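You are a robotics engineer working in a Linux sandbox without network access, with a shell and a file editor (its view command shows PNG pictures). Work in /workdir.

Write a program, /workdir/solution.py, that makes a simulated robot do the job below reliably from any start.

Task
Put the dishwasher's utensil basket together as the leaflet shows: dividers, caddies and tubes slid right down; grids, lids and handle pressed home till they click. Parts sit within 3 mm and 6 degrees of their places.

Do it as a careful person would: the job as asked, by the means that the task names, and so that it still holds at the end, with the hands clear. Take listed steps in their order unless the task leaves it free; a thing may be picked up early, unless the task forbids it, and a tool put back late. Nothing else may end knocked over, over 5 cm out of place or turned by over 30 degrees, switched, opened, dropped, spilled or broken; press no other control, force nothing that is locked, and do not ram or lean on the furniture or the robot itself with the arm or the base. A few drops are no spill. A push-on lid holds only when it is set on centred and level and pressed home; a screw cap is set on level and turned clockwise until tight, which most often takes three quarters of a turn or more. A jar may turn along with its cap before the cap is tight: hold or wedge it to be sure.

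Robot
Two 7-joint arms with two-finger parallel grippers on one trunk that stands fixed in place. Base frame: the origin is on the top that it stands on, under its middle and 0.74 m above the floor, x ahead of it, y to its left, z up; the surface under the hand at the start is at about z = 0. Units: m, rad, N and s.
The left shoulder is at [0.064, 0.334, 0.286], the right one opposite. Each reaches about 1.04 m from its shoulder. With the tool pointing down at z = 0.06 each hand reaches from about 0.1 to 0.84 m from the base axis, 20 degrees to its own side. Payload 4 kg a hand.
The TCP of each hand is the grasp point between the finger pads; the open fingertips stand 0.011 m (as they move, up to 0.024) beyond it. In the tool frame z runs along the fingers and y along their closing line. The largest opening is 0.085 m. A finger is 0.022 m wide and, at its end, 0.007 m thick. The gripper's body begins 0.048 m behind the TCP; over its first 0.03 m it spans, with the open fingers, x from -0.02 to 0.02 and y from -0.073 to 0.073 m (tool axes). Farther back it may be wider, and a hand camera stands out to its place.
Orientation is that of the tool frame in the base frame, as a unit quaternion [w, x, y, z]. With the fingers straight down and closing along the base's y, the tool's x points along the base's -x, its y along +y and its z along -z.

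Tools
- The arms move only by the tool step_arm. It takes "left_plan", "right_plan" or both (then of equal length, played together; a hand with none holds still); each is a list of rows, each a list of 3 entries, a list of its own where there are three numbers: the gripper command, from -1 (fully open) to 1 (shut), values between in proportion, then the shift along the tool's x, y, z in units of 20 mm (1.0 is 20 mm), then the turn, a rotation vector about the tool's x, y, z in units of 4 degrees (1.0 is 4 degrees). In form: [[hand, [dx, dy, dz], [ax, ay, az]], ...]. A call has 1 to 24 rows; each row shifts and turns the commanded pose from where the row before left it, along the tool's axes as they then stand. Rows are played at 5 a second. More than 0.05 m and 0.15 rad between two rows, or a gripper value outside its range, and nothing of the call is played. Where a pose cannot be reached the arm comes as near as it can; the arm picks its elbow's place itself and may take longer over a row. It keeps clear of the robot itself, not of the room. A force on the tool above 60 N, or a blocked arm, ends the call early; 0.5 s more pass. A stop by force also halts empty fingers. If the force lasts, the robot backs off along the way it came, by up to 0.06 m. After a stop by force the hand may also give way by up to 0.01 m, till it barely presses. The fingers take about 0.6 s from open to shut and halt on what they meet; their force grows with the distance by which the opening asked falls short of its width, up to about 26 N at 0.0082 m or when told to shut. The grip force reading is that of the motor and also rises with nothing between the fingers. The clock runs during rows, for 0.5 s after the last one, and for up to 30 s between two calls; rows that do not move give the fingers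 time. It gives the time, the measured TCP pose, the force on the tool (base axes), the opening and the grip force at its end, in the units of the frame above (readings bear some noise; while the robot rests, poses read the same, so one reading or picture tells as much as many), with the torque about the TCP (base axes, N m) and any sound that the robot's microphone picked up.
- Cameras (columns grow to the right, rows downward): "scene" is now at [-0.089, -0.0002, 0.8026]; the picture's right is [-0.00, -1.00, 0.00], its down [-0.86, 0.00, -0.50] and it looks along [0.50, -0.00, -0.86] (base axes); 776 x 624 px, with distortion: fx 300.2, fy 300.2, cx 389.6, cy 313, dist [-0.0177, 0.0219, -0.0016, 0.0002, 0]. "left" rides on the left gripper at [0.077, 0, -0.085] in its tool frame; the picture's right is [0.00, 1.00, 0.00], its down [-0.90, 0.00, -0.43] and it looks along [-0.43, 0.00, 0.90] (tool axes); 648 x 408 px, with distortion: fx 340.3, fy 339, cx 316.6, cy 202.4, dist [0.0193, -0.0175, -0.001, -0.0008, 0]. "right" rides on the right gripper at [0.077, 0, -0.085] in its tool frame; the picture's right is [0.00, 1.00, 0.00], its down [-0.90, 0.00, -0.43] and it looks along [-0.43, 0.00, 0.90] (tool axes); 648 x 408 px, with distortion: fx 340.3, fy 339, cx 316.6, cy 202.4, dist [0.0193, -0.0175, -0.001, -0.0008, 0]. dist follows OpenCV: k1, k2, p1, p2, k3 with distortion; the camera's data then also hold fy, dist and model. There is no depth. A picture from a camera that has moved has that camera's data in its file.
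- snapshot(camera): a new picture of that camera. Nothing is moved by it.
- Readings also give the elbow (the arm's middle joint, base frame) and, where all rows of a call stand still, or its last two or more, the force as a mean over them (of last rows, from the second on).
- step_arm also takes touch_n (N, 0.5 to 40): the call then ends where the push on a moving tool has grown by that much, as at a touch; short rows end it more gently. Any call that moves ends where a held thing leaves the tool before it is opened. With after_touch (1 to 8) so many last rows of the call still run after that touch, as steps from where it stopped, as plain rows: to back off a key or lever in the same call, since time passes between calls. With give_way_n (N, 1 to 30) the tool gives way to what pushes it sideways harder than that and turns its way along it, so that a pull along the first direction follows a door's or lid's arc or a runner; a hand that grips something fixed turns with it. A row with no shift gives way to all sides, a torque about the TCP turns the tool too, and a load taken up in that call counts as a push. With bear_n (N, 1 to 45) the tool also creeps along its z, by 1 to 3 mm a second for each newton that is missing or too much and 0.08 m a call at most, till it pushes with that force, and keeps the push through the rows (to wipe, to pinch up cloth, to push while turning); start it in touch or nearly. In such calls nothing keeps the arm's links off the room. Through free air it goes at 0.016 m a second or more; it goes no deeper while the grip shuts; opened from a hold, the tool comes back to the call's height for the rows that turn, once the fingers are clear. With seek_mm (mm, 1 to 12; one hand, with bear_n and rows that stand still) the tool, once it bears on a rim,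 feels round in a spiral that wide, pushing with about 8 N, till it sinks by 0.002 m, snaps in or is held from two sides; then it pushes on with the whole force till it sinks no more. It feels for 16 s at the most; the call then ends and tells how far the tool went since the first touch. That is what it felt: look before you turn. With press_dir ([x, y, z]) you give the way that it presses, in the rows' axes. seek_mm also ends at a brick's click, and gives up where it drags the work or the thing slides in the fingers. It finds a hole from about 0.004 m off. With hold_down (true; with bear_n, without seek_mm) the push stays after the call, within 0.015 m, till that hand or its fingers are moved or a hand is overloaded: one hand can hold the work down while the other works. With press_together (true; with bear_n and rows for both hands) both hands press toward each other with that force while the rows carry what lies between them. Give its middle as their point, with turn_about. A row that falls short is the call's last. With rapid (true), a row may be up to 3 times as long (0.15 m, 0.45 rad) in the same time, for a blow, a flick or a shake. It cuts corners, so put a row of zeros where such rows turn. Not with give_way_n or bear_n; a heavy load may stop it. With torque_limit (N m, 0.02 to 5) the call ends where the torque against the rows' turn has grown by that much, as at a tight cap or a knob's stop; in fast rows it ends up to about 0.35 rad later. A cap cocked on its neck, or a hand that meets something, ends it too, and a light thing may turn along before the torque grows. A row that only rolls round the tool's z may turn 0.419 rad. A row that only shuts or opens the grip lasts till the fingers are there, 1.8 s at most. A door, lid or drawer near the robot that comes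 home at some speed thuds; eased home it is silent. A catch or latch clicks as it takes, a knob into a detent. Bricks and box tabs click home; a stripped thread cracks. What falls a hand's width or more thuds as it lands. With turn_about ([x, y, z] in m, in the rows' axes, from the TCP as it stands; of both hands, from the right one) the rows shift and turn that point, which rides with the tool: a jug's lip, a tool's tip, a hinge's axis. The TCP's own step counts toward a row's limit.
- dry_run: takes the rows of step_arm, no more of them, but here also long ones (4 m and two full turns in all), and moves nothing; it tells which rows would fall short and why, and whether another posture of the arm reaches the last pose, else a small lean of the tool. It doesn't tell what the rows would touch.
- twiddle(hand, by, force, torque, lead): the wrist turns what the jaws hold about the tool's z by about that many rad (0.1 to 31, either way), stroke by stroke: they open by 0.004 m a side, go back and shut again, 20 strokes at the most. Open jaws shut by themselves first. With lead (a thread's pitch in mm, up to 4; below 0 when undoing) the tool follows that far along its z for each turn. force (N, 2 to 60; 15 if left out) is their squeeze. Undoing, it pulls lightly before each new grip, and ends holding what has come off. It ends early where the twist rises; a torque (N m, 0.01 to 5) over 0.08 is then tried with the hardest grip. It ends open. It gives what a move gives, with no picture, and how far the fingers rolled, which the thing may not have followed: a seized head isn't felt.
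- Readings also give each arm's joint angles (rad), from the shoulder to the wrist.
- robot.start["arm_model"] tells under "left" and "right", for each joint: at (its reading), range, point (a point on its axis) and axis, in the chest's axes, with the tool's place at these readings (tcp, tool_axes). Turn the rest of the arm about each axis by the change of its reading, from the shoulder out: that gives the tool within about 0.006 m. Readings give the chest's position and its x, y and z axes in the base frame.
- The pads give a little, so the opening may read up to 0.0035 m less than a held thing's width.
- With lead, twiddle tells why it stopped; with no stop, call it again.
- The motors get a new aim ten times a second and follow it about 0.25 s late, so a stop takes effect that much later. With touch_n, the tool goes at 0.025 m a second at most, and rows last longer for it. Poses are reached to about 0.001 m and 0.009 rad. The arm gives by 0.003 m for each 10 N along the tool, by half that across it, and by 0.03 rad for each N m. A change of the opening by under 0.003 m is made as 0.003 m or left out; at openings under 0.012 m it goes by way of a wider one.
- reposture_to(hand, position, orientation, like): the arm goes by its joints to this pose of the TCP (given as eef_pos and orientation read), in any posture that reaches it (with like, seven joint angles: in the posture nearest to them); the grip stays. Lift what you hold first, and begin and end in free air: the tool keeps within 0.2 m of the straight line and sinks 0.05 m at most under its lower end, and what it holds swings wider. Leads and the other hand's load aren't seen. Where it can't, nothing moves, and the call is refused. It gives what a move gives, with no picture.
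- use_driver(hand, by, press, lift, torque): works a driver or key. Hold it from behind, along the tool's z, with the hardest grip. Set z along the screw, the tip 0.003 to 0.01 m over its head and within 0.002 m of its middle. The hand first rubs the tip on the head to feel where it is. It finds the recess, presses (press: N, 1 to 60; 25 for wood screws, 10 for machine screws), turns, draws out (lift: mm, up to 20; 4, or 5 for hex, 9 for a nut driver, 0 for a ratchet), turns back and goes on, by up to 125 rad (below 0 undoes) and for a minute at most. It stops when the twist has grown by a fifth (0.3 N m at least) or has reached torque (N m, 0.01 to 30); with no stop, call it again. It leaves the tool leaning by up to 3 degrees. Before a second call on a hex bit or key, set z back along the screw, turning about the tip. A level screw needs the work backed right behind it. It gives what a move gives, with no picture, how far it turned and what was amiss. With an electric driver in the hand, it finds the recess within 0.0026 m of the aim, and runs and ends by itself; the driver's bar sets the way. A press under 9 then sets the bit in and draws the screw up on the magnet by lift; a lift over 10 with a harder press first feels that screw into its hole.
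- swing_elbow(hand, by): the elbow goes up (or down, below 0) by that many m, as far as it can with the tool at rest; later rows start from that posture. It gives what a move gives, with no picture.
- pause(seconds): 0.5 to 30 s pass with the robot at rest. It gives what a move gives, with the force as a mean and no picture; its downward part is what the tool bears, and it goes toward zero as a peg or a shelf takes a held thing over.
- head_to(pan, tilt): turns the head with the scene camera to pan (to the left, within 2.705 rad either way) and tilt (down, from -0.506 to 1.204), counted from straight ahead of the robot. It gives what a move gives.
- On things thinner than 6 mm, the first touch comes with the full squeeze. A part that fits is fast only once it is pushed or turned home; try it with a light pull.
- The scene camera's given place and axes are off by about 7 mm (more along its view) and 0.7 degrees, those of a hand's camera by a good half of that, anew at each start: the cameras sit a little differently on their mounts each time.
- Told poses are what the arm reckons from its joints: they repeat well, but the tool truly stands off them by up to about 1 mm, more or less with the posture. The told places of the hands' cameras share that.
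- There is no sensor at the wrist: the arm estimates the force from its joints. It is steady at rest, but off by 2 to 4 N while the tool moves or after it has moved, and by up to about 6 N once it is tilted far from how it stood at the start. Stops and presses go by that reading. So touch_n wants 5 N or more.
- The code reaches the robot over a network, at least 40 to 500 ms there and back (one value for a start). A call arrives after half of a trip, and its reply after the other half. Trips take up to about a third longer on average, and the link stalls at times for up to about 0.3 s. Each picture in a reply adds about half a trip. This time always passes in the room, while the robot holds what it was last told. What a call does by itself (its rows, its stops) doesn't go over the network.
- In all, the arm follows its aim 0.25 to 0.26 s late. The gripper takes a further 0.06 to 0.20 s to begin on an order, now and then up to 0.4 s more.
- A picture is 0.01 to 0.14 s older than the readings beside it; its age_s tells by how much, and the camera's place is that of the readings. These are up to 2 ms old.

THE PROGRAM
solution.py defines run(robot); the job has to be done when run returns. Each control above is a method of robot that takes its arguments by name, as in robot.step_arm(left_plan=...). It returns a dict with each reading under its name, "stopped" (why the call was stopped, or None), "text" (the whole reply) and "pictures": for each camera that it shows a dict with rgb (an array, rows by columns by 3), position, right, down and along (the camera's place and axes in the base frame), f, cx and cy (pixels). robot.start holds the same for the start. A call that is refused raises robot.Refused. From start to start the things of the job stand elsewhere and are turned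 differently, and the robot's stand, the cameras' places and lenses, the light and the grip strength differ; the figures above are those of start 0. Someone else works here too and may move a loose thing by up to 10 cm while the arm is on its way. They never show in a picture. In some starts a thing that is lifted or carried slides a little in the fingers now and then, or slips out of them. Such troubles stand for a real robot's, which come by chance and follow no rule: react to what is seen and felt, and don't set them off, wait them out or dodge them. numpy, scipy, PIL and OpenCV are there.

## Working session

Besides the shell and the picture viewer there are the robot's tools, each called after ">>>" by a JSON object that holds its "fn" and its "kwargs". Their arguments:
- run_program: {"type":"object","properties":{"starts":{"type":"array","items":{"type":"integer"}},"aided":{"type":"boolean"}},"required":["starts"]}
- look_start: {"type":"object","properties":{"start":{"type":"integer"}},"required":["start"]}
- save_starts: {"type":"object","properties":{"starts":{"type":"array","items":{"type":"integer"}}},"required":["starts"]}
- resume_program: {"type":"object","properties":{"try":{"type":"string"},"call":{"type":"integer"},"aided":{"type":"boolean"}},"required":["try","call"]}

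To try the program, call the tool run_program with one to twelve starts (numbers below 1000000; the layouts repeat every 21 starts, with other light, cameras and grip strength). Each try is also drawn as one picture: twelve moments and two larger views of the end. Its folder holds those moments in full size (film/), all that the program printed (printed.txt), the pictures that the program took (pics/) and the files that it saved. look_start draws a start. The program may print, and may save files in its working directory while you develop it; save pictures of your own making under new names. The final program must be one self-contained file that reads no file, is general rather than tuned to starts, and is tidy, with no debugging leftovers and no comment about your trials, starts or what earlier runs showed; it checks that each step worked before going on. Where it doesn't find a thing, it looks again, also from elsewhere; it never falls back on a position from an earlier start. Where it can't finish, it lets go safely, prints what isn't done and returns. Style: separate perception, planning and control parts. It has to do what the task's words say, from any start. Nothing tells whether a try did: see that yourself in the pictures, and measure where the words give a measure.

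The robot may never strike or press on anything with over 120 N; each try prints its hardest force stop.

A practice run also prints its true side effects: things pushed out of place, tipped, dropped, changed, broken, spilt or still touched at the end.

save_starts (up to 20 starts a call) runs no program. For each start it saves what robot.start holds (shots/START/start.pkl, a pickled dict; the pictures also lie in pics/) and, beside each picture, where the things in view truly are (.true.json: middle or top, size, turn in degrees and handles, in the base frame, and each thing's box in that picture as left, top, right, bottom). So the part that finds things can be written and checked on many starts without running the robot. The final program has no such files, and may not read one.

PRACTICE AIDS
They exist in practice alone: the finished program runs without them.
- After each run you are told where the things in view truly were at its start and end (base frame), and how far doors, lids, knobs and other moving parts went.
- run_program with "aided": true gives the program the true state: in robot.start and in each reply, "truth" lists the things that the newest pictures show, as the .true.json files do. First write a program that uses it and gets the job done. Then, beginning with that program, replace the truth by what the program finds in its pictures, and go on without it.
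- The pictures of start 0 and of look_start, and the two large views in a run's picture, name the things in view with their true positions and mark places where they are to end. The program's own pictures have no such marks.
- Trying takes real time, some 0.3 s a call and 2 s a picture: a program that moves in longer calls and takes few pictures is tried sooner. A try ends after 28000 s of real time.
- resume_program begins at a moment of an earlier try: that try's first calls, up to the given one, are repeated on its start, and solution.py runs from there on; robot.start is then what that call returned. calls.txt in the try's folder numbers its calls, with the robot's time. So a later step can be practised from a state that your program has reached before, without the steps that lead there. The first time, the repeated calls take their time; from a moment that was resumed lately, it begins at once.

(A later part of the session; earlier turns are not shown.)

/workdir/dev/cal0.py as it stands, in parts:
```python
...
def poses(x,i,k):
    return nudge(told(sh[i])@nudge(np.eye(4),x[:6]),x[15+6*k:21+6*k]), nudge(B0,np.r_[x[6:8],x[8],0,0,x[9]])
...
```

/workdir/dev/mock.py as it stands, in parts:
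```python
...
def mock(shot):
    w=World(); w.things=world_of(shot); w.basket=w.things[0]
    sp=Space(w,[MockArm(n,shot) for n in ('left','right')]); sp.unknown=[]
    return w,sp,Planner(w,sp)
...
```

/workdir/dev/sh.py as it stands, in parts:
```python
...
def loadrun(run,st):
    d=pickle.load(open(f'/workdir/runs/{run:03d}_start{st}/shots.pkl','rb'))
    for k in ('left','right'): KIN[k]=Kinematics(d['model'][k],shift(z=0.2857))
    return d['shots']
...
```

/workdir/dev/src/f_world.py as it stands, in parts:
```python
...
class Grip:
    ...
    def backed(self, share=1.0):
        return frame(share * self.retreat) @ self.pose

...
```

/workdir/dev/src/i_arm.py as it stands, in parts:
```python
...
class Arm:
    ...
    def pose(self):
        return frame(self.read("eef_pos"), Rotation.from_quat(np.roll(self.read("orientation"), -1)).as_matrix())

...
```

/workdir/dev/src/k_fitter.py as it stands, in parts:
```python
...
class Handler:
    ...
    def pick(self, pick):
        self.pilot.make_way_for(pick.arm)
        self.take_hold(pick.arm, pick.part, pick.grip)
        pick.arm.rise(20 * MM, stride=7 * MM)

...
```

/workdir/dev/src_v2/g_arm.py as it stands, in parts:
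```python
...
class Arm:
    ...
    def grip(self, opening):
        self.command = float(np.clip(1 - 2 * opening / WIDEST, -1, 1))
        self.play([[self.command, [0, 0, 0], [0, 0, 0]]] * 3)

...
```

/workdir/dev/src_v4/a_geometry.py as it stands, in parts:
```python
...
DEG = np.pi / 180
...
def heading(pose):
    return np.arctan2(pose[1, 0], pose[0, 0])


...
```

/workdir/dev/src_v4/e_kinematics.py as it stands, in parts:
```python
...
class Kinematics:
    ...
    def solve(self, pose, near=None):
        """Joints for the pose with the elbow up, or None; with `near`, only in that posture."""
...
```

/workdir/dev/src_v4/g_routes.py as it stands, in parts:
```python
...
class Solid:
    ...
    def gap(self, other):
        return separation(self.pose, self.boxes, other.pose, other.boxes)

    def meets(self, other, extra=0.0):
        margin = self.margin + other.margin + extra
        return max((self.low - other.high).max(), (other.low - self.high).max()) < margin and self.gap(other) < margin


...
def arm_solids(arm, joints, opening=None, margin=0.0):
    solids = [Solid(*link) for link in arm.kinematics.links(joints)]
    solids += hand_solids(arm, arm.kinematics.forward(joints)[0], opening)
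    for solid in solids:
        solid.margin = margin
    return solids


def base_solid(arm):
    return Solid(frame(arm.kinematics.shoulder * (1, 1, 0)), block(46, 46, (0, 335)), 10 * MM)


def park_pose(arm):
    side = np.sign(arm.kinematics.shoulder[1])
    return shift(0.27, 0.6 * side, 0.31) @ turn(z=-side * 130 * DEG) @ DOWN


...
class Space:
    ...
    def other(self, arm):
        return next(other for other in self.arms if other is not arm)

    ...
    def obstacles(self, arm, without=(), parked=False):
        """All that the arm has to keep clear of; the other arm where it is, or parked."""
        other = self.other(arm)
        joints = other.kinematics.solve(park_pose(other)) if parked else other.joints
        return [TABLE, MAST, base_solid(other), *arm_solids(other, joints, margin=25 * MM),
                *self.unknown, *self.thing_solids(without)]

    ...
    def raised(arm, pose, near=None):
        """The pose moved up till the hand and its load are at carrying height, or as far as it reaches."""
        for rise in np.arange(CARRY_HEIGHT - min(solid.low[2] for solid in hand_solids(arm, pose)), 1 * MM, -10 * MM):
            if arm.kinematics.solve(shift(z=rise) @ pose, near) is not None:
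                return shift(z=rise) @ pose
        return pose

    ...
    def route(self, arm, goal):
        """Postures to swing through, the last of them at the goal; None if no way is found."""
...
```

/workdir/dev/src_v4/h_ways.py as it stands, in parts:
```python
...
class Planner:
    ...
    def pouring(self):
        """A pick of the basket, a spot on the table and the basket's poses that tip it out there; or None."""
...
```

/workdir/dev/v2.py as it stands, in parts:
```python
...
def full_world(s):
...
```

```bash
cd /workdir/dev; cat exp/inject.py exp/log.py exp/resume.py cfg.txt mock.py v2.py x2.py
```

```text
CFG = eval(open('/workdir/dev/cfg.txt').read())
_call = Arm.call
INJ = dict(load=None, left=-1, done=set())
def _inject(self, control, **arguments):
    if self.load is not None and self.load.shape.name != 'basket':
        if 'rng' not in INJ: INJ['rng'] = np.random.default_rng(int(STATE['job'].world.basket.middle[0] * 1e3) + CFG['seed'])
        if INJ['load'] is not self.load:
            INJ['load'] = self.load; w = STATE['job'].world; key = sum(s.part is not None for s in w.seats) + 13 - len(w.seats)
            INJ['left'] = INJ['rng'].integers(*CFG.get('when', (1, 11))) if key not in INJ['done'] and INJ['rng'].uniform() < CFG['prob'].get(self.load.shape.name, CFG['prob']['default']) else -1
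            INJ['done'].add(key)
        INJ['left'] -= 1
        if INJ['left'] == 0:
            row = lambda c: {f'{self.name}_plan': [[c, [0, 0, 0], [0, 0, 0]]] * 3}
            if self.load.shape.name in CFG.get('aim', ()):
                b, r = STATE['job'].world.basket, INJ['rng']; off = b.middle - self.load.middle
                if np.hypot(*off[:2]) < 0.2:
                    to = frame(self.load.middle + off * (1, 1, 0) * r.uniform(0.4, 1) + UP * 0.025) @ turn(z=r.uniform(-0.7, 0.7)) @ frame(-self.load.middle) @ self.aim
                    self.move(shift(z=0.025) @ self.aim, to)
            self.robot.step_arm(**row(float(np.clip(1 - 2 * (self.grip.width + 8 * MM) / WIDEST, -1, 1)))); self.robot.step_arm(**row(self.command))
            STATE['calls'] += 2
            note('INJECT', self.load.shape.name, np.round(self.load.middle, 3))
            control, arguments = 'pause', dict(seconds=0.5); self.aim = self.pose
    return _call(self, control, **arguments)
Arm.call = _inject
def experiment(job):
    w = job.world
    job.scout.first_look()
    with suppress(Trouble): job.make_room()
    for name in CFG.get('skip', ()):
        w.seats = [s for s in w.seats if s.shape.name != name]
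    while w.next_seats() and w.next_seats()[0].shape.name != CFG.get('until'):
        try:
            job.fill_one_seat()
        except (Trouble, GivenUp) as reason:
            note('GIVEN UP', reason)
            shape = w.next_seats()[0].shape
            w.seats = [s for s in w.seats if s.part or not (s.shape is shape or s.on and not s.on.part)]
            if any(a.load for a in job.arms): break
    job.finish()
import pickle, time, traceback
SH = []; TRUTH = {}; STATE = dict(t=0.0, calls=0)
LOGF = None
NAMES = {'divider': 'basket divider', 'handle': 'basket handle', 'caddy lid': 'caddy lid', 'tube': 'chopstick tube', 'fork grid': 'fork grid', 'spoon grid': 'spoon grid', 'caddy': 'side caddy', 'basket': 'utensil basket'}
def tw(a, b):
    t = twist_between(a, b); return np.round(np.r_[t[:3] / MM, t[3:] / DEG], 1)
def note(*a):
    global LOGF
    if LOGF is None: LOGF = open('log.txt', 'w')
    print(f"{STATE['t']:6.1f} c{STATE['calls']} p{len(SH) - 1}", *a, file=LOGF, flush=True)
def note_reply(arm, control, arguments, reply):
    STATE['t'] = reply.get('time_s', STATE['t']); STATE['calls'] += 1
    if reply.get('heard') and reply['heard'] != 'snap': note('   heard', reply['heard'])
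    s = reply['stopped']
    if s and 'changed by as much as was asked' not in s: note('   stopped', control, s[:160], arm.read('ft_force'))
    elif not s and hasattr(arm, 'aim'):
        d, a = gap_between(arm.aim, arm.pose)
        if (d > 3 * MM or a > 1.5 * DEG) and abs(arm.read('ft_force')[2]) < 6: note('   short', arm.name, control, tw(arm.aim, arm.pose), np.round(arm.joints, 2), reply['text'][:0])
def note_picture(arm, reply, view):
    STATE['calls'] += 1
    d = dict(reply['pictures'][arm.name]); d['rgb'] = cv2.imencode('.png', d['rgb'])[1]
    d.update(cam=arm.name, truth=reply.get('truth'), tool=view.tool, opening=arm.opening, mount=arm.mount, held=arm.held if arm.load else None, seats=[(s.part is not None) for s in STATE['job'].world.seats] if 'job' in STATE else [], load=arm.load and arm.load.shape.name,
             joints={k: arm.readings[k + '_joint angles'] for k in ('left', 'right')}, openings={k: arm.readings[k + '_opening'] for k in ('left', 'right')},
             world=[(b.shape.name, b.pose) for b in STATE['job'].world.things] if 'job' in STATE else [], t=STATE['t'])
    SH.append(d)
    if reply.get('truth'): STATE['truth'] = reply['truth']
def off_truth(body):
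    c = [t for t in STATE.get('truth', []) if t['name'] == NAMES.get(body.shape.name)]
    if not c: return ''
    t = min(c, key=lambda t: np.linalg.norm(t['centre'] - body.middle))
    y = wrap(heading(body.pose) - t['yaw'] * DEG) / DEG
    if body.shape.name not in ('basket', 'caddy', 'tube'): y = (y + 90) % 180 - 90
    return f"truth{np.round(np.r_[(body.middle - t['centre']) / MM, y], 1).tolist()} tilt {t['tilt']}"
def note_world(world):
    note('world', ' '.join(f"{b.shape.name}({b.middle[0]/MM:.0f},{b.middle[1]/MM:.0f},{b.middle[2]/MM:.0f}|{heading(b.pose)/DEG:.0f})" for b in world.things))
def note_pick(pick):
    note('==', pick.part.shape.name, pick.arm.name, 'from', np.round(pick.part.middle, 3), 'seat' if pick.grip.seating else f'PINCH{pick.grip.width / MM:.0f}', 'lean', round(np.degrees(np.arccos(min(1, -(pick.part.pose @ pick.grip.pose)[2, 2])))), 'cost', round(pick.cost, 1))
def note_placing(p):
    note('  ->', 'LAY' if not p else 'seat' if p.seat else 'HANDOVER' if p.taking else 'STOPOVER', p and np.round(p.goal[:3, 3], 3), p and round(heading(p.goal) / DEG), p and round(p.cost, 1))
def note_route(arm, route):
    if not route or len(route) > 1: note('  route', arm.name, route and len(route))
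def run(robot):
    np.set_printoptions(suppress=True, linewidth=200)
    t0 = time.process_time()
    try:
        STATE['job'] = Job(robot); experiment(STATE['job'])
    except Exception:
        note(traceback.format_exc()); print(traceback.format_exc()[-400:])
    finally:
        note('cpu', round(time.process_time() - t0))
        pickle.dump(dict(shots=SH, model=robot.start['arm_model']), open('shots.pkl', 'wb'))
def experiment(job): job.run()
def restore(robot, run, st, k):
    d = pickle.load(open(f'/workdir/runs/{run:03d}_start{st}/shots.pkl', 'rb')); s = d['shots'][k]
    start = dict(robot.start); start['arm_model'] = d['model']
    start.update(robot.pause(seconds=0.5)); robot.start = start
    job = STATE['job'] = Job(robot); w = job.world
    by = {x.name: x for x in (BASKET, DIVIDER, HANDLE, CADDY, TUBE, SPOON_GRID, FORK_GRID, LID, TRAY, LEAFLET)}
    w.things = [Body(by[n], p.copy()) for n, p in s['world']]; w.basket = w.things[0]
    for seat, f in zip(w.seats, s['seats']):
        if f and HANDLING[seat.shape].railed:
            seat.part = min([b for b in w.things if b.shape.name == seat.shape.name], key=lambda b: np.linalg.norm(b.pose[:3, 3] - (w.basket.pose @ seat.pose)[:3, 3]))
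        elif f:
            p = Body(seat.shape, w.host(seat).pose @ seat.pose); w.things.append(p); w.fill(seat, p)
    for arm in job.arms:
        arm.mount = [x['mount'] for x in d['shots'] if x['cam'] == arm.name][-1]
        arm.command = float(np.clip(1 - 2 * arm.opening / WIDEST, -1, 1))
    job.space.unknown = []; job.scout.first_look = lambda: None
    job.scout.azimuth = s.get('azimuth', 0)
    return job
def run(robot):
    np.set_printoptions(suppress=True, linewidth=200)
    try:
        RES = eval(open('/workdir/dev/resume.txt').read())
        job = restore(robot, *RES[:3])
        if len(RES) > 3: job.doubtful_place = np.array(RES[3])
        if 'INJ' in globals(): INJ['done'].add(sum(s.part is not None for s in job.world.seats))
        experiment(job)
    except Exception:
        note(traceback.format_exc()); print(traceback.format_exc()[-400:])
    finally:
        pickle.dump(dict(shots=SH, model=robot.start['arm_model']), open('shots.pkl', 'wb'))
dict(seed=2, prob=dict(default=1.0), until='spoon grid', when=(7,10), aim=('divider',))
from sh import *
class MockArm:
    def __init__(s,name,shot):
        s.name=name; s.kinematics=KIN[name]; s.joints=np.array(shot['joints'][name]); s.opening=shot['openings'][name]; s.load=None; s.grip=None
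        s.pose=s.aim=s.kinematics.forward(s.joints)[0]
        s.camera=frame((0.077,0,-0.085),squared_up(np.column_stack([[0,1,0],[-0.9,0,-0.43],[-0.43,0,0.9]])))
    @property
    def held(s): return inverse(s.grip.pose)
def mock(shot):
    w=World(); w.things=world_of(shot); w.basket=w.things[0]
    sp=Space(w,[MockArm(n,shot) for n in ('left','right')]); sp.unknown=[]
    return w,sp,Planner(w,sp)
def why(sp,arm,poses,opening,without):
    obs=sp.obstacles(arm,without,parked=True); j=None
    for n,pose in enumerate(poses):
        j=arm.kinematics.solve(pose,j)
        if j is None: return f'no ik at {n}'
        for i,s in enumerate(arm_solids(arm,j,opening)):
            for k,o in enumerate(obs+[base_solid(arm)]*(i>1)):
                if s.meets(o): return f'pose {n} solid {i} obstacle {k}/{len(obs)} at {np.round((o.low+o.high)/2,2)} sep {s.gap(o)*1e3:.1f}'
    return 'ok'
from sh import *
from f_world import *
np.set_printoptions(precision=1)
def full_world(s):
    w=World(); w.things=world_of(s); w.basket=w.things[0]
    for seat,f in zip(w.seats,s['seats']):
        if f:
            if HANDLING[seat.shape].railed:
                seat.part=min([b for b in w.things if b.shape.name==seat.shape.name],key=lambda b:np.linalg.norm(b.pose[:3,3]-(w.basket.pose@seat.pose)[:3,3]))
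            else:
                p=Body(seat.shape,w.host(seat).pose@seat.pose); w.things.append(p); w.fill(seat,p)
    return w
if __name__=='__main__':
  sh=loadrun(15,int(sys.argv[1])); last=-10
  for k in range(17,len(sh)-1):
    a,b=sh[k],sh[k+1]
    if a['load'] and b['cam']!=a['cam'] and k>last+6:
        last=k
        w=full_world(a); vs=[view_of(a),view_of(b)]; before=[v.pose for v in vs]; p0=w.basket.pose
        ag=[agreement([v],w.basket,w.things)[0] for v in vs]
        fit(vs,{w.basket:Play(p0,STANDING)},w.things[1:],[(0.1*MM,)*3+(0.0003,)*3,(2*MM,)*3+(0.006,)*3],reaches=(3,3,2,1.5))
        m=w.basket.middle
        e=apply(vs[1].pose@inverse(before[1]),m)-m
        print(k,a['load'],a['cam'],np.round(ag,2).tolist(),np.round([agreement([v],w.basket,w.things)[0] for v in vs],2).tolist(),'basket',tw(p0,w.basket.pose),'cam',tw(np.eye(4),inverse(before[1])@vs[1].pose),'at basket',e/MM)
from mock import *
from v2 import full_world
sh=loadrun(17,2); s=sh[113]
w,sp,pl=mock(s); w2=full_world(s); w.__dict__.update(w2.__dict__)
parts=w.loose(TUBE); seats=w.next_seats()
t=time.time(); p=pl.best_pick(parts,seats); print(p.arm.name,p.part.middle,p.grip.seating,p.cost,time.time()-t)
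lying=parts[1]; print(lying.pose)
gs=pinches(lying); print(len(gs)); ps=list(pl.picks(lying,gs)); print(len(ps),[(q.arm.name,round(q.grip.width*1e3),round(q.cost,1)) for q in ps[:20]])
t=time.time(); p=pl.best_pick([lying],seats); print(p.arm.name,p.part.middle,p.grip.seating,p.cost,time.time()-t, pl.onward(p.arm,p.part,p.grip,seats))
```

```bash
cd /workdir/dev; cat lg.sh sh.py; for s in 16 18; do echo "=== $s"; ./lg.sh 021 $s 170 | grep -v "miss\|entry\|down\|work" | head -70; done
```

```text
#!/bin/bash
# lg.sh run start : compact log
sed -e 's/  */ /g' -e 's/\[ /[/g' -e 's/ \]/]/g' -e 's/\.\([] ]\)/\1/g' -e 's/-0\([] ]\)/0\1/g' /workdir/runs/$1_start$2/log.txt | grep -v "stopped step_arm stopped in row.*touch" | cut -c1-${3:-230}
"""helpers for the run shots"""
from dv import *
from h_ways import *
import glob
BYNAME={s.name:s for s in (BASKET,DIVIDER,HANDLE,CADDY,TUBE,SPOON_GRID,FORK_GRID,LID,TRAY,LEAFLET)}
KIN={}
def loadrun(run,st):
    d=pickle.load(open(f'/workdir/runs/{run:03d}_start{st}/shots.pkl','rb'))
    for k in ('left','right'): KIN[k]=Kinematics(d['model'][k],shift(z=0.2857))
    return d['shots']
def view_of(s,mount=None):
    s=dict(s); s['rgb']=cv2.imdecode(s['rgb'],1)
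    v=View(s,s['mount'] if mount is None else mount); v.tool=s['tool']; v.blinds.append((s['tool'],finger_boxes(s['opening'])))
    for k,q in s['joints'].items():
        v.blinds+=KIN[k].links(np.array(q))+[(frame(KIN[k].shoulder*(1,1,0)),block(46,46,(0,335))[None])]
        if k!=s['cam']: v.blinds.append((KIN[k].forward(np.array(q))[0],hand_boxes(s['openings'][k])))
    return v
def world_of(s): return [Body(BYNAME[n],p.copy()) for n,p in s['world']]
def save(ims,name='/tmp/o.png',cols=2):
    h=max(i.shape[0] for i in ims); w=max(i.shape[1] for i in ims)
    rows=-(-len(ims)//cols); out=np.zeros((rows*h,min(cols,len(ims))*w,3),np.uint8)
    for k,i in enumerate(ims): out[k//cols*h:k//cols*h+i.shape[0],k%cols*w:k%cols*w+i.shape[1]]=i
    Image.fromarray(out).save(name)
if __name__=='__main__':
    sh=loadrun(int(sys.argv[1]),int(sys.argv[2])); ims=[]
    for k in eval(sys.argv[3]):
        im=np.ascontiguousarray(cv2.imdecode(sh[k]['rgb'],1)[::-1,::-1]); cv2.putText(im,f"p{k} {sh[k]['cam']} {sh[k]['t']:.0f}s",(5,20),0,0.6,(255,0,0),2); ims.append(im)
    save(ims,cols=int(sys.argv[4]) if len(sys.argv)>4 else 2)
=== 16
 123.5 c42 p13 mount right 4 [1.7 -2.3 3.1 0 0 0]
 123.5 c42 p13 route right 2
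 155.1 c56 p17 mount left 4 [0.9 -0.2 -8.5 -0.3 0.3 0.3]
 155.1 c56 p17 basket [(np.float64(0.4885735075717697), 312), (np.float64(0.300674113781381), 220)]
 155.1 c56 p17 world basket(428,82,50|-95) leaflet(614,58,133|-1) caddy(316,354,38|-46) caddy(278,628,35|11) tube(457,-141,43|180) tube(457,-221,43|180) spoon grid(371,-1
 155.1 c56 p17 slide basket left [0 10 0 0 0 0]
 207.5 c64 p18 gripped 0.0072 [-0.4 0.6 0.2 0.1 -0.2 0]
 213.2 c69 p19 slid 0.81 [1.2 -0.7 0.1 0 0 -0.3]
 213.2 c69 p19 == divider left from [0.421 0.426 0.052] seat lean 0 cost 0.0
 215.8 c71 p19 route left 2
 226.6 c76 p20 see divider 0.73 [0.1 -0.4 0 0 0.1 -0.1] truth[1.1, 0.7, 0.4, -0.0] tilt 0
 232.3 c79 p20 gripped 0.0027 [-0.3 0 -0.3 -0.2 -0.1 0.1]
 233.5 c80 p20 -> seat [0.052 0 0.004] 0 0.0
 235.1 c81 p20 route left 2
 248.5 c84 p20 watcher [0.43 -0.1 0.27]
 263.9 c95 p24 short left step_arm [-4 0.4 1.6 -0.5 -2 0.1] [0.59 0.4 -0.02 1.7 0.03 1.01 2.52] 
 263.9 c97 p24 INJECT divider [0.428 0.078 0.167]
 268.0 c98 p24 TROUBLE the divider slipped out of the fingers
 309.5 c112 p28 follow basket 0.72 [-1.3 0.5 -0.1 0 0 -0.2] truth[1.2, 0.2, -0.1, -0.0] tilt 0
 309.5 c112 p28 recheck caddy 0.74 [-0.7 0.1 0.5 0 0 0.1]
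 309.5 c112 p28 recheck tube 0.79 [0.4 0.8 -0.2 -0.1 0.1 0.7]
 309.5 c112 p28 recheck tube 0.68 [0.8 -0.1 -0.6 -0.1 -0.1 0.3]
 309.5 c112 p28 recheck spoon grid 0.8 [0.4 0.7 -0.2 -0.1 -0.2 0.2]
 309.5 c112 p28 recheck spoon grid 0.69 [0.1 -0.7 -1.3 -0.7 -0.7 0.3]
 309.5 c112 p28 recheck fork grid 0.72 [1.3 -0.6 -0.2 0.6 -0.2 0.3]
 309.5 c112 p28 recheck fork grid 0.71 [1.1 1 -0.6 -0.7 0 0.1]
 309.5 c112 p28 tumbled divider 0.43 0.28 0.39 [0.444 0.063 0.101] 84 truth[14.6, -17.0, 49.1, -7.9] tilt 0
 309.5 c112 p28 world basket(428,92,50|-96) leaflet(614,58,133|-1) caddy(316,355,39|-45) caddy(278,628,35|11) tube(458,-140,43|-179) tube(458,-221,43|180) spoon grid(372,
 380.3 c137 p36 follow basket 0.69 [0 -0.5 -0.2 0 0 -0.1] truth[1.2, -0.3, -0.2, -0.2] tilt 0
 380.3 c137 p36 recheck caddy 0.76 [0.3 0.4 0 0.1 0 -0.3]
 380.3 c137 p36 recheck caddy 0.82 [-0.1 0 -0.1 0 0 0]
 380.3 c137 p36 recheck tube 0.77 [-0.4 -0.4 -0.3 0.1 -0.1 -1]
 380.3 c137 p36 recheck tube 0.76 [-1.2 0.3 0.4 0.3 0 0.2]
 380.3 c137 p36 recheck spoon grid 0.84 [-0.7 -0.8 1.1 0.6 0 -0.2]
 380.3 c137 p36 recheck spoon grid 0.73 [-0.1 0.4 0.9 0.4 0.5 -0.3]
 380.3 c137 p36 recheck fork grid 0.87 [-1.1 0.4 0.5 -0.2 0.2 -0.3]
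 380.3 c137 p36 recheck fork grid 0.88 [-0.8 -0.7 0.4 0.4 -0.1 -0.1]
 380.3 c137 p36 recheck caddy lid 0.68 [-0.4 -0.2 -0.1 0.2 -0.3 -0.2]
 380.3 c137 p36 recheck caddy lid 0.7 [-0.2 -0.2 0.3 0.1 -0.2 0]
 380.3 c137 p36 recheck divider 0.85 [-0.2 0.2 0.2 0 0.1 0]
 380.3 c137 p36 recheck handle 0.77 [0.2 0.4 -0.1 0.3 -0.2 -0.1]
 380.3 c137 p36 recheck tray 0.63 [-0.3 0.3 -0.4 0.2 -0.1 0.1]
 380.3 c137 p36 tumbled divider 0.15 0.6 0.55 [0.429 0.071 0.053] 166 truth[0.2, -9.2, 1.3, 0.1] tilt 0
 380.3 c137 p36 world basket(428,92,50|-96) leaflet(614,58,133|-1) caddy(316,355,39|-46) caddy(278,628,35|11) tube(458,-141,43|180) tube(457,-221,43|180) spoon grid(371,-
 380.3 c137 p36 world basket(428,92,50|-96) leaflet(614,58,133|-1) caddy(316,355,39|-46) caddy(278,628,35|11) tube(458,-141,43|180) tube(457,-221,43|180) spoon grid(371,-
 380.3 c137 p36 slide basket left [-90 35 0 0 0 -8]
 428.0 c146 p37 gripped 0.0027 [-0.1 0.3 0.5 0 0.2 0]
 436.8 c151 p38 slid 0.69 [0.7 -0.5 0.2 0 0 0]
 436.8 c151 p38 == divider left from [0.417 0.501 0.053] seat lean 0 cost 0.0
 439.5 c153 p38 route left 2
 449.5 c158 p39 see divider 0.72 [0.4 -0.4 -0.2 0 0.1 0.1] truth[1.1, 0.8, 0.9, 0.2] tilt 0
 455.2 c161 p39 gripped 0.0027 [0.1 -0.5 -0.6 0.2 -0.2 -0.1]
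 456.4 c162 p39 -> seat [0.052 0 0.004] 0 0.0
 458.0 c163 p39 route left 2
 468.0 c166 p39 watcher [0.32 -0.07 0.27]
 501.3 c190 p47 seat 0.81 [0.3 -0.3 0.1 0.1 -0.3 -0.1] truth[0.6, -0.3, 0.0, 0.0] tilt 0
 501.3 c190 p47 == divider right from [0.429 0.071 0.053] PINCH3 lean 14 cost 1.6
 522.9 c196 p48 see divider 0.02 [-2.1 0.8 -0.2 -0.4 -1.4 -0.5] truth[89.1, -38.6, 1.2, 7.3] tilt 6
 540.1 c200 p49 see divider 0.0 [0.3 -1.3 -1.4 1.4 -0.1 0.2] truth[90.7, -39.4, -0.3, 8.3] tilt 6
 540.1 c200 p49 TROUBLE the divider isn't where it was
 576.0 c214 p53 follow basket 0.75 [0.4 -0.2 -0.1 0 0 0] truth[1.3, 0.1, -0.1, 0.2] tilt 0
 576.0 c214 p53 recheck tube 0.76 [0.3 -0.2 -0.5 -0.1 -0.1 0.7]
 576.0 c214 p53 recheck tube 0.66 [1 -0.2 -0.7 -0.2 0.1 1.5]
 576.0 c214 p53 recheck spoon grid 0.76 [0.6 0.9 -0.9 -0.4 0 0.2]
 576.0 c214 p53 recheck spoon grid 0.76 [0.4 -0.1 -0.5 -0.2 -0.7 0.3]
 576.0 c214 p53 recheck fork grid 0.71 [1.2 0.4 -0.4 -0.1 -0.2 0.4]
 576.0 c214 p53 recheck fork grid 0.72 [0.3 0.9 -0.8 -0.9 0.1 0.1]
 576.0 c214 p53 recheck caddy lid 0.68 [0.8 0.6 -0.5 0.2 0.1 0.4]
 576.0 c214 p53 recheck caddy lid 0.66 [0.8 -0.4 -0.2 0.2 0.5 0.3]
 576.0 c214 p53 recheck divider 0.02 [0.6 -1.2 -0.8 2 2.7 0.4]
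=== 18
 121.6 c42 p13 mount right 4 [1.4 1.7 1.5 -0.1 0.5 0]
 121.6 c42 p13 route right 2
 153.6 c56 p17 mount left 4 [-2.6 -0.8 -8.9 0 0 0.3]
 153.6 c56 p17 basket [(np.float64(0.6078968666271075), 312), (np.float64(0.2882113710821037), 220)]
 153.6 c56 p17 world basket(451,126,50|-94) leaflet(600,116,133|0) caddy(254,512,39|-5) caddy(268,415,39|139) tube(455,-142,43|179) tube(455,-221,44|-179) spoon grid(369,
 153.6 c56 p17 == divider left from [0.397 0.445 0.052] seat lean 1 cost 0.0
 185.6 c57 p17 route left 2
 203.2 c62 p18 see divider 0.81 [0.5 0.3 0 0.3 0 0] truth[-0.2, -2.0, 0.4, 0.2] tilt 0
 209.0 c65 p18 gripped 0.0029 [0.1 0.8 -0.3 0 -0.1 -0.2]
 210.2 c66 p18 -> seat [0.052 0 0.004] 0 0.0
 211.9 c67 p18 route left 2
 224.9 c70 p18 watcher [0.46 -0.07 0.27]
 235.7 c82 p22 INJECT divider [0.451 0.11 0.181]
 239.6 c83 p22 TROUBLE the divider slipped out of the fingers
 271.4 c97 p26 follow basket 0.71 [-0.7 -0.4 -0.1 0 0 -0.3] truth[-0.5, -1.3, -0.1, 0.3] tilt 0
 271.4 c97 p26 recheck caddy 0.75 [-0.2 -0.7 -0.1 -0.2 0 -0.2]
 271.4 c97 p26 recheck tube 0.8 [-0.4 -0.6 0.4 -0.2 0 -0.1]
 271.4 c97 p26 recheck tube 0.7 [-0.1 -1 0 -0.2 0.1 -0.7]
 271.4 c97 p26 recheck spoon grid 0.75 [-0.6 -0.7 -0.2 -0.2 -0.2 0.3]
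 271.4 c97 p26 recheck spoon grid 0.76 [-0.3 -0.3 -0.2 0.2 0 -0.1]
 271.4 c97 p26 recheck fork grid 0.83 [-0.3 0.4 -0.2 0 0 -0.1]
 271.4 c97 p26 recheck fork grid 0.69 [0 -0.1 -0.3 -1.2 -0.2 0.1]
 271.4 c97 p26 recheck caddy lid 0.75 [-0.4 -1.3 0.3 0.1 0.2 -0.1]
 271.4 c97 p26 recheck caddy lid 0.71 [-0.2 0.1 0.1 -0.2 0.2 0]
 271.4 c97 p26 recheck handle 0.75 [-0.7 -0.3 -0.1 0.3 0.1 -0.1]
 271.4 c97 p26 tumbled divider 0.52 0.54 0.62 [0.429 0.094 0.063] 19 truth[-5.3, -1.4, 12.6, 0.3] tilt 19
 271.4 c97 p26 world basket(450,126,50|-95) leaflet(600,116,133|0) caddy(254,512,39|-5) caddy(268,414,39|138) tube(455,-142,44|179) tube(455,-222,44|180) spoon grid(368,-
 271.4 c97 p26 slide basket left [-90 5 0 0 0 -8]
 301.4 c105 p27 gripped 0.0029 [0.2 0.3 0.1 -0.2 0 0.1]
 309.7 c110 p28 slid 0.76 [-0.7 0.7 0.1 0 0 0.2]
 309.7 c110 p28 == divider left from [0.404 0.52 0.052] seat lean 0 cost 0.0
 312.2 c112 p28 route left 2
 318.5 c117 p29 see divider 0.78 [0.3 -0.9 0.1 0.1 -0.1 -0.1] truth[-0.1, -1.8, 0.6, 0.3] tilt 0
 324.3 c120 p29 gripped 0.0029 [-0.2 -0.1 0 0.4 0 0]
 325.5 c121 p29 -> seat [0.052 0 0.004] 0 0.0
 339.4 c124 p29 watcher [0.34 -0.06 0.27]
 550.8 c279 p75 TROUBLE the divider doesn't go in
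 581.0 c293 p79 follow basket 0.7 [0.5 2 -0.1 0 0 -0.1] truth[-0.9, -0.7, -0.1, -0.4] tilt 0
 581.0 c293 p79 recheck tube 0.63 [0.1 0.6 0 0.3 0.8 -0.3]
 581.0 c293 p79 recheck spoon grid 0.71 [0.5 0.4 0.1 0.2 0.1 -0.2]
 581.0 c293 p79 recheck spoon grid 0.71 [0.2 0 -0.1 -0.3 0.2 -0.1]
 581.0 c293 p79 recheck fork grid 0.76 [0.2 0.6 -0.1 -0.3 0.2 -0.4]
 581.0 c293 p79 recheck fork grid 0.67 [-0.2 0.4 -0.3 -0.7 0.4 -0.2]
 581.0 c293 p79 recheck caddy lid 0.69 [0.4 0 0.1 -0.3 0.4 -0.4]
 581.0 c293 p79 recheck caddy lid 0.72 [0.4 0.2 -0.2 -0.2 0.4 0]
 581.0 c293 p79 recheck divider 0.29 [-17.3 7.1 -1.3 1.2 0.9 -7.5]
 581.0 c293 p79 recheck handle 0.78 [0.2 0.7 -0.3 0.1 -0.1 0]
 581.0 c293 p79 tumbled divider 1.08 0.86 0.75 [0.355 0.096 0.04] 129 truth[-5.4, -0.5, 4.6, -0.3] tilt 51
 581.0 c293 p79 world basket(363,131,50|-102) leaflet(600,116,133|0) caddy(254,512,39|-5) caddy(268,414,39|138) tube(455,-142,44|179) tube(455,-222,44|180) spoon grid(369
 581.0 c293 p79 -> seat [-0.052 0 0.004] 0 0.0
 581.0 c293 p79 route right 2
 592.8 c295 p79 route left 2
 603.9 c298 p79 watcher [0.37 0.04 0.27]
 637.4 c322 p87 seat 0.83 [0 0.3 0.3 0.1 0.1 -0.1] truth[-0.8, -1.4, 0.3, -0.3] tilt 0
 637.4 c322 p87 slide basket left [-90 25 0 0 0 0]
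 661.0 c331 p88 gripped 0.0029 [0.3 0 -0.3 0.1 -0.1 0.2]
 670.1 c336 p89 slid 0.68 [0.2 0.4 0 0 0 0.1]
 670.1 c336 p89 == divider right from [0.355 0.096 0.04] PINCH83 lean 0 cost 3.0
 678.2 c338 p89 route right 2
 688.5 c343 p90 see divider 0.0 [-1.7 -1 -2.2 -0.7 -2.5 0.4] truth[84.3, -26.5, 4.2, 0.3] tilt 51
 694.4 c347 p91 see divider 0.0 [-1.1 -1.8 -2.1 -0.3 -2.5 0.4] truth[84.8, -27.1, 4.1, -0.3] tilt 51
 694.4 c347 p91 TROUBLE the divider isn't where it was
 731.9 c361 p95 follow basket 0.71 [-0.2 0.2 0.1 0 0 0] truth[-0.8, -0.8, 0.1, -0.1] tilt 0
 731.9 c361 p95 recheck caddy 0.74 [0.1 -0.1 -0.1 0.2 0 -0.3]
 731.9 c361 p95 recheck tube 0.81 [0.1 -0.1 -0.1 0.1 0 0.6]
 731.9 c361 p95 recheck tube 0.75 [0 -0.2 -0.2 0 -0.6 1.6]
 731.9 c361 p95 recheck spoon grid 0.76 [-0.2 -0.4 -0.3 -0.2 0.1 0]
 731.9 c361 p95 recheck fork grid 0.76 [-0.4 -0.3 0 0.2 -0.2 0.3]
 731.9 c361 p95 recheck caddy lid 0.72 [-0.3 -0.3 0 0.1 0 0.4]
 731.9 c361 p95 recheck caddy lid 0.77 [-0.6 -0.6 0.1 0 -0.1 -0.2]
```

```bash
cd /workdir/dev; for s in 16 17 18 19; do echo "=== $s"; ./lg.sh 021 $s 150 | grep -A9 "tip out" | grep -v "miss \|entry\|down\|work\|recheck" | head -14; done
```

```text
=== 16
 655.2 c240 p61 tip out ('left', array([0.15, 0.12, 0]))
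 689.0 c247 p62 missed 0.027 [-6.5 -26.2 24.9 0.1 -0.2 -0.1]
 691.4 c248 p62 TROUBLE the fingers didn't close on the basket
 715.2 c261 p66 follow basket 0.74 [-0.4 0.6 -0.1 0 0 0.1] truth[1.5, 0.3, -0.1, 0.1] tilt 0
--
 715.2 c261 p66 tip out ('left', array([0.15, 0.12, 0]))
 732.4 c267 p67 missed 0.027 [-6.8 -26.4 24.9 0 0 0]
 734.8 c268 p67 TROUBLE the fingers didn't close on the basket
 764.8 c281 p71 follow basket 0.73 [-0.2 0.4 -0.1 0 0 0] truth[1.5, 0.3, -0.1, 0.1] tilt 0
--
 764.8 c281 p71 tip out ('left', array([0.15, 0.12, 0]))
 790.6 c287 p72 missed 0.027 [-4.8 -19.3 18.2 0 0.1 0.1]
 793.0 c288 p72 TROUBLE the fingers didn't close on the basket
 817.3 c301 p76 follow basket 0.73 [-0.5 0.5 -0.2 0 0 0.1] truth[1.3, 0.2, -0.2, 0.2] tilt 0
=== 17
1543.0 c937 p275 tip out ('left', array([0.18, 0.09, 0]))
1565.8 c939 p275 route left None
1565.8 c939 p275 TROUBLE the left arm finds no way to its goal
1565.8 c939 p275 tip out ('left', array([0.18, 0.09, 0]))
1565.8 c939 p275 route left None
1565.8 c939 p275 TROUBLE the left arm finds no way to its goal
1565.8 c939 p275 tip out None
1565.8 c939 p275 GIVEN UP the basket can't be tipped out
1565.8 c939 p275 cpu 225
=== 18
 731.9 c361 p95 tip out ('left', array([0.39, 0.03, 0]))
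 741.4 c362 p95 route left None
 741.4 c362 p95 TROUBLE the left arm finds no way to its goal
 741.4 c362 p95 tip out ('left', array([0.39, 0.03, 0]))
 741.4 c362 p95 route left None
 741.4 c362 p95 TROUBLE the left arm finds no way to its goal
 741.4 c362 p95 tip out None
 741.4 c362 p95 GIVEN UP the basket can't be tipped out
 754.5 c363 p95 cpu 131
=== 19
 778.8 c439 p125 tip out ('left', array([0.21, 0.12, 0]))
 804.6 c447 p126 gripped 0.0069 [-0.3 -0.5 -0.4 0.1 -0.1 0]
 807.4 c449 p126 route left None
 807.4 c449 p126 TROUBLE the left arm finds no way to its goal
 807.4 c449 p126 -> LAY False False False
 807.4 c449 p126 Traceback (most recent call last):
 File "solution.py", line 2768, in run
 STATE['job'] = Job(robot); experiment(STATE['job'])
 ~~~~~~~~~~^^^^^^^^^^^^^^
 File "solution.py", line 2809, in experiment
```

```bash
cd /workdir/dev; cat > y1.py <<'E'
from mock import *
from v2 import full_world
np.set_printoptions(precision=2,suppress=True)
def setup(run,st,k):
    sh=loadrun(run,st); s=sh[k]
    w,sp,pl=mock(s); w2=full_world(s); w.__dict__.update(w2.__dict__)
    return sh,w,sp,pl
def blockers(sp,arm,j,extra=0):
    obs=sp.obstacles(arm); out=[]
    for i,s in enumerate(arm_solids(arm,j)):
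        for k,o in enumerate(obs+[base_solid(arm),arm_solids(arm,j)[0]]*(i>1)):
            if s.meets(o,extra): out.append(f'solid {i} obstacle {k}/{len(obs)} at {np.round((o.low+o.high)/2,2)} sep {s.gap(o)*1e3:.1f}')
    return out
if __name__=='__main__':
  for st,k in ((17,275),(18,95),(19,125)):
    sh,w,sp,pl=setup(21,st,k)
    t=time.time(); pick,spot,poses=pl.pouring(); arm=pick.arm; print(st,'basket',w.basket.middle,heading(w.basket.pose)/DEG,arm.name,spot,time.time()-t)
    o=sp.other(arm); o.joints=o.kinematics.solve(park_pose(o))
    goal=sp.raised(arm,w.basket.pose@pick.grip.backed()); j=arm.kinematics.solve(goal)
    print(' goal',goal[:3,3],goal[:3,2],j,j is not None and blockers(sp,arm,j), 'from',arm.joints)
    print(' route',sp.route(arm,goal))
    arm.load,arm.grip,arm.opening=w.basket,pick.grip,0.003
    arm.joints=arm.kinematics.solve(sp.raised(arm,w.basket.pose@pick.grip.pose)); print(' lifted',arm.joints)
    goal=sp.raised(arm,poses[0]@pick.grip.pose); j=arm.kinematics.solve(goal)
    print(' goal',goal[:3,3],goal[:3,2],j,j is not None and blockers(sp,arm,j)); print(' route',sp.route(arm,goal))
E
python3 y1.py
```

```text
17 basket [0.35 0.12 0.05] -67.31631618314054 left [0.18 0.09 0.  ] 1.6247048377990723
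 goal [0.36 0.01 0.18] [-0.3   0.71 -0.64] None False from [-0.9   0.09  0.02  1.75 -0.    1.3   0.05]
 route None
 lifted [ 0.9   0.77  0.    1.32  0.22  1.9  -2.89]
 goal [0.03 0.19 0.23] [ 0.72 -0.26 -0.64] [ 2.9   0.21  0.    2.37  0.45  1.37 -2.83] []
 route NoneTraceback (most recent call last):
  File "/workdir/dev/y1.py", line 17, in <module>
    t=time.time(); pick,spot,poses=pl.pouring(); arm=pick.arm; print(st,'basket',w.basket.middle,heading(w.basket.pose)/DEG,arm.name,spot,time.time()-t)
                   ^^^^^^^^^^^^^^^
TypeError: cannot unpack non-iterable NoneType object
```

```bash
cd /workdir/dev; python3 sh.py 21 16 "[62,63,64,66]"
```

```text
(no output)
```

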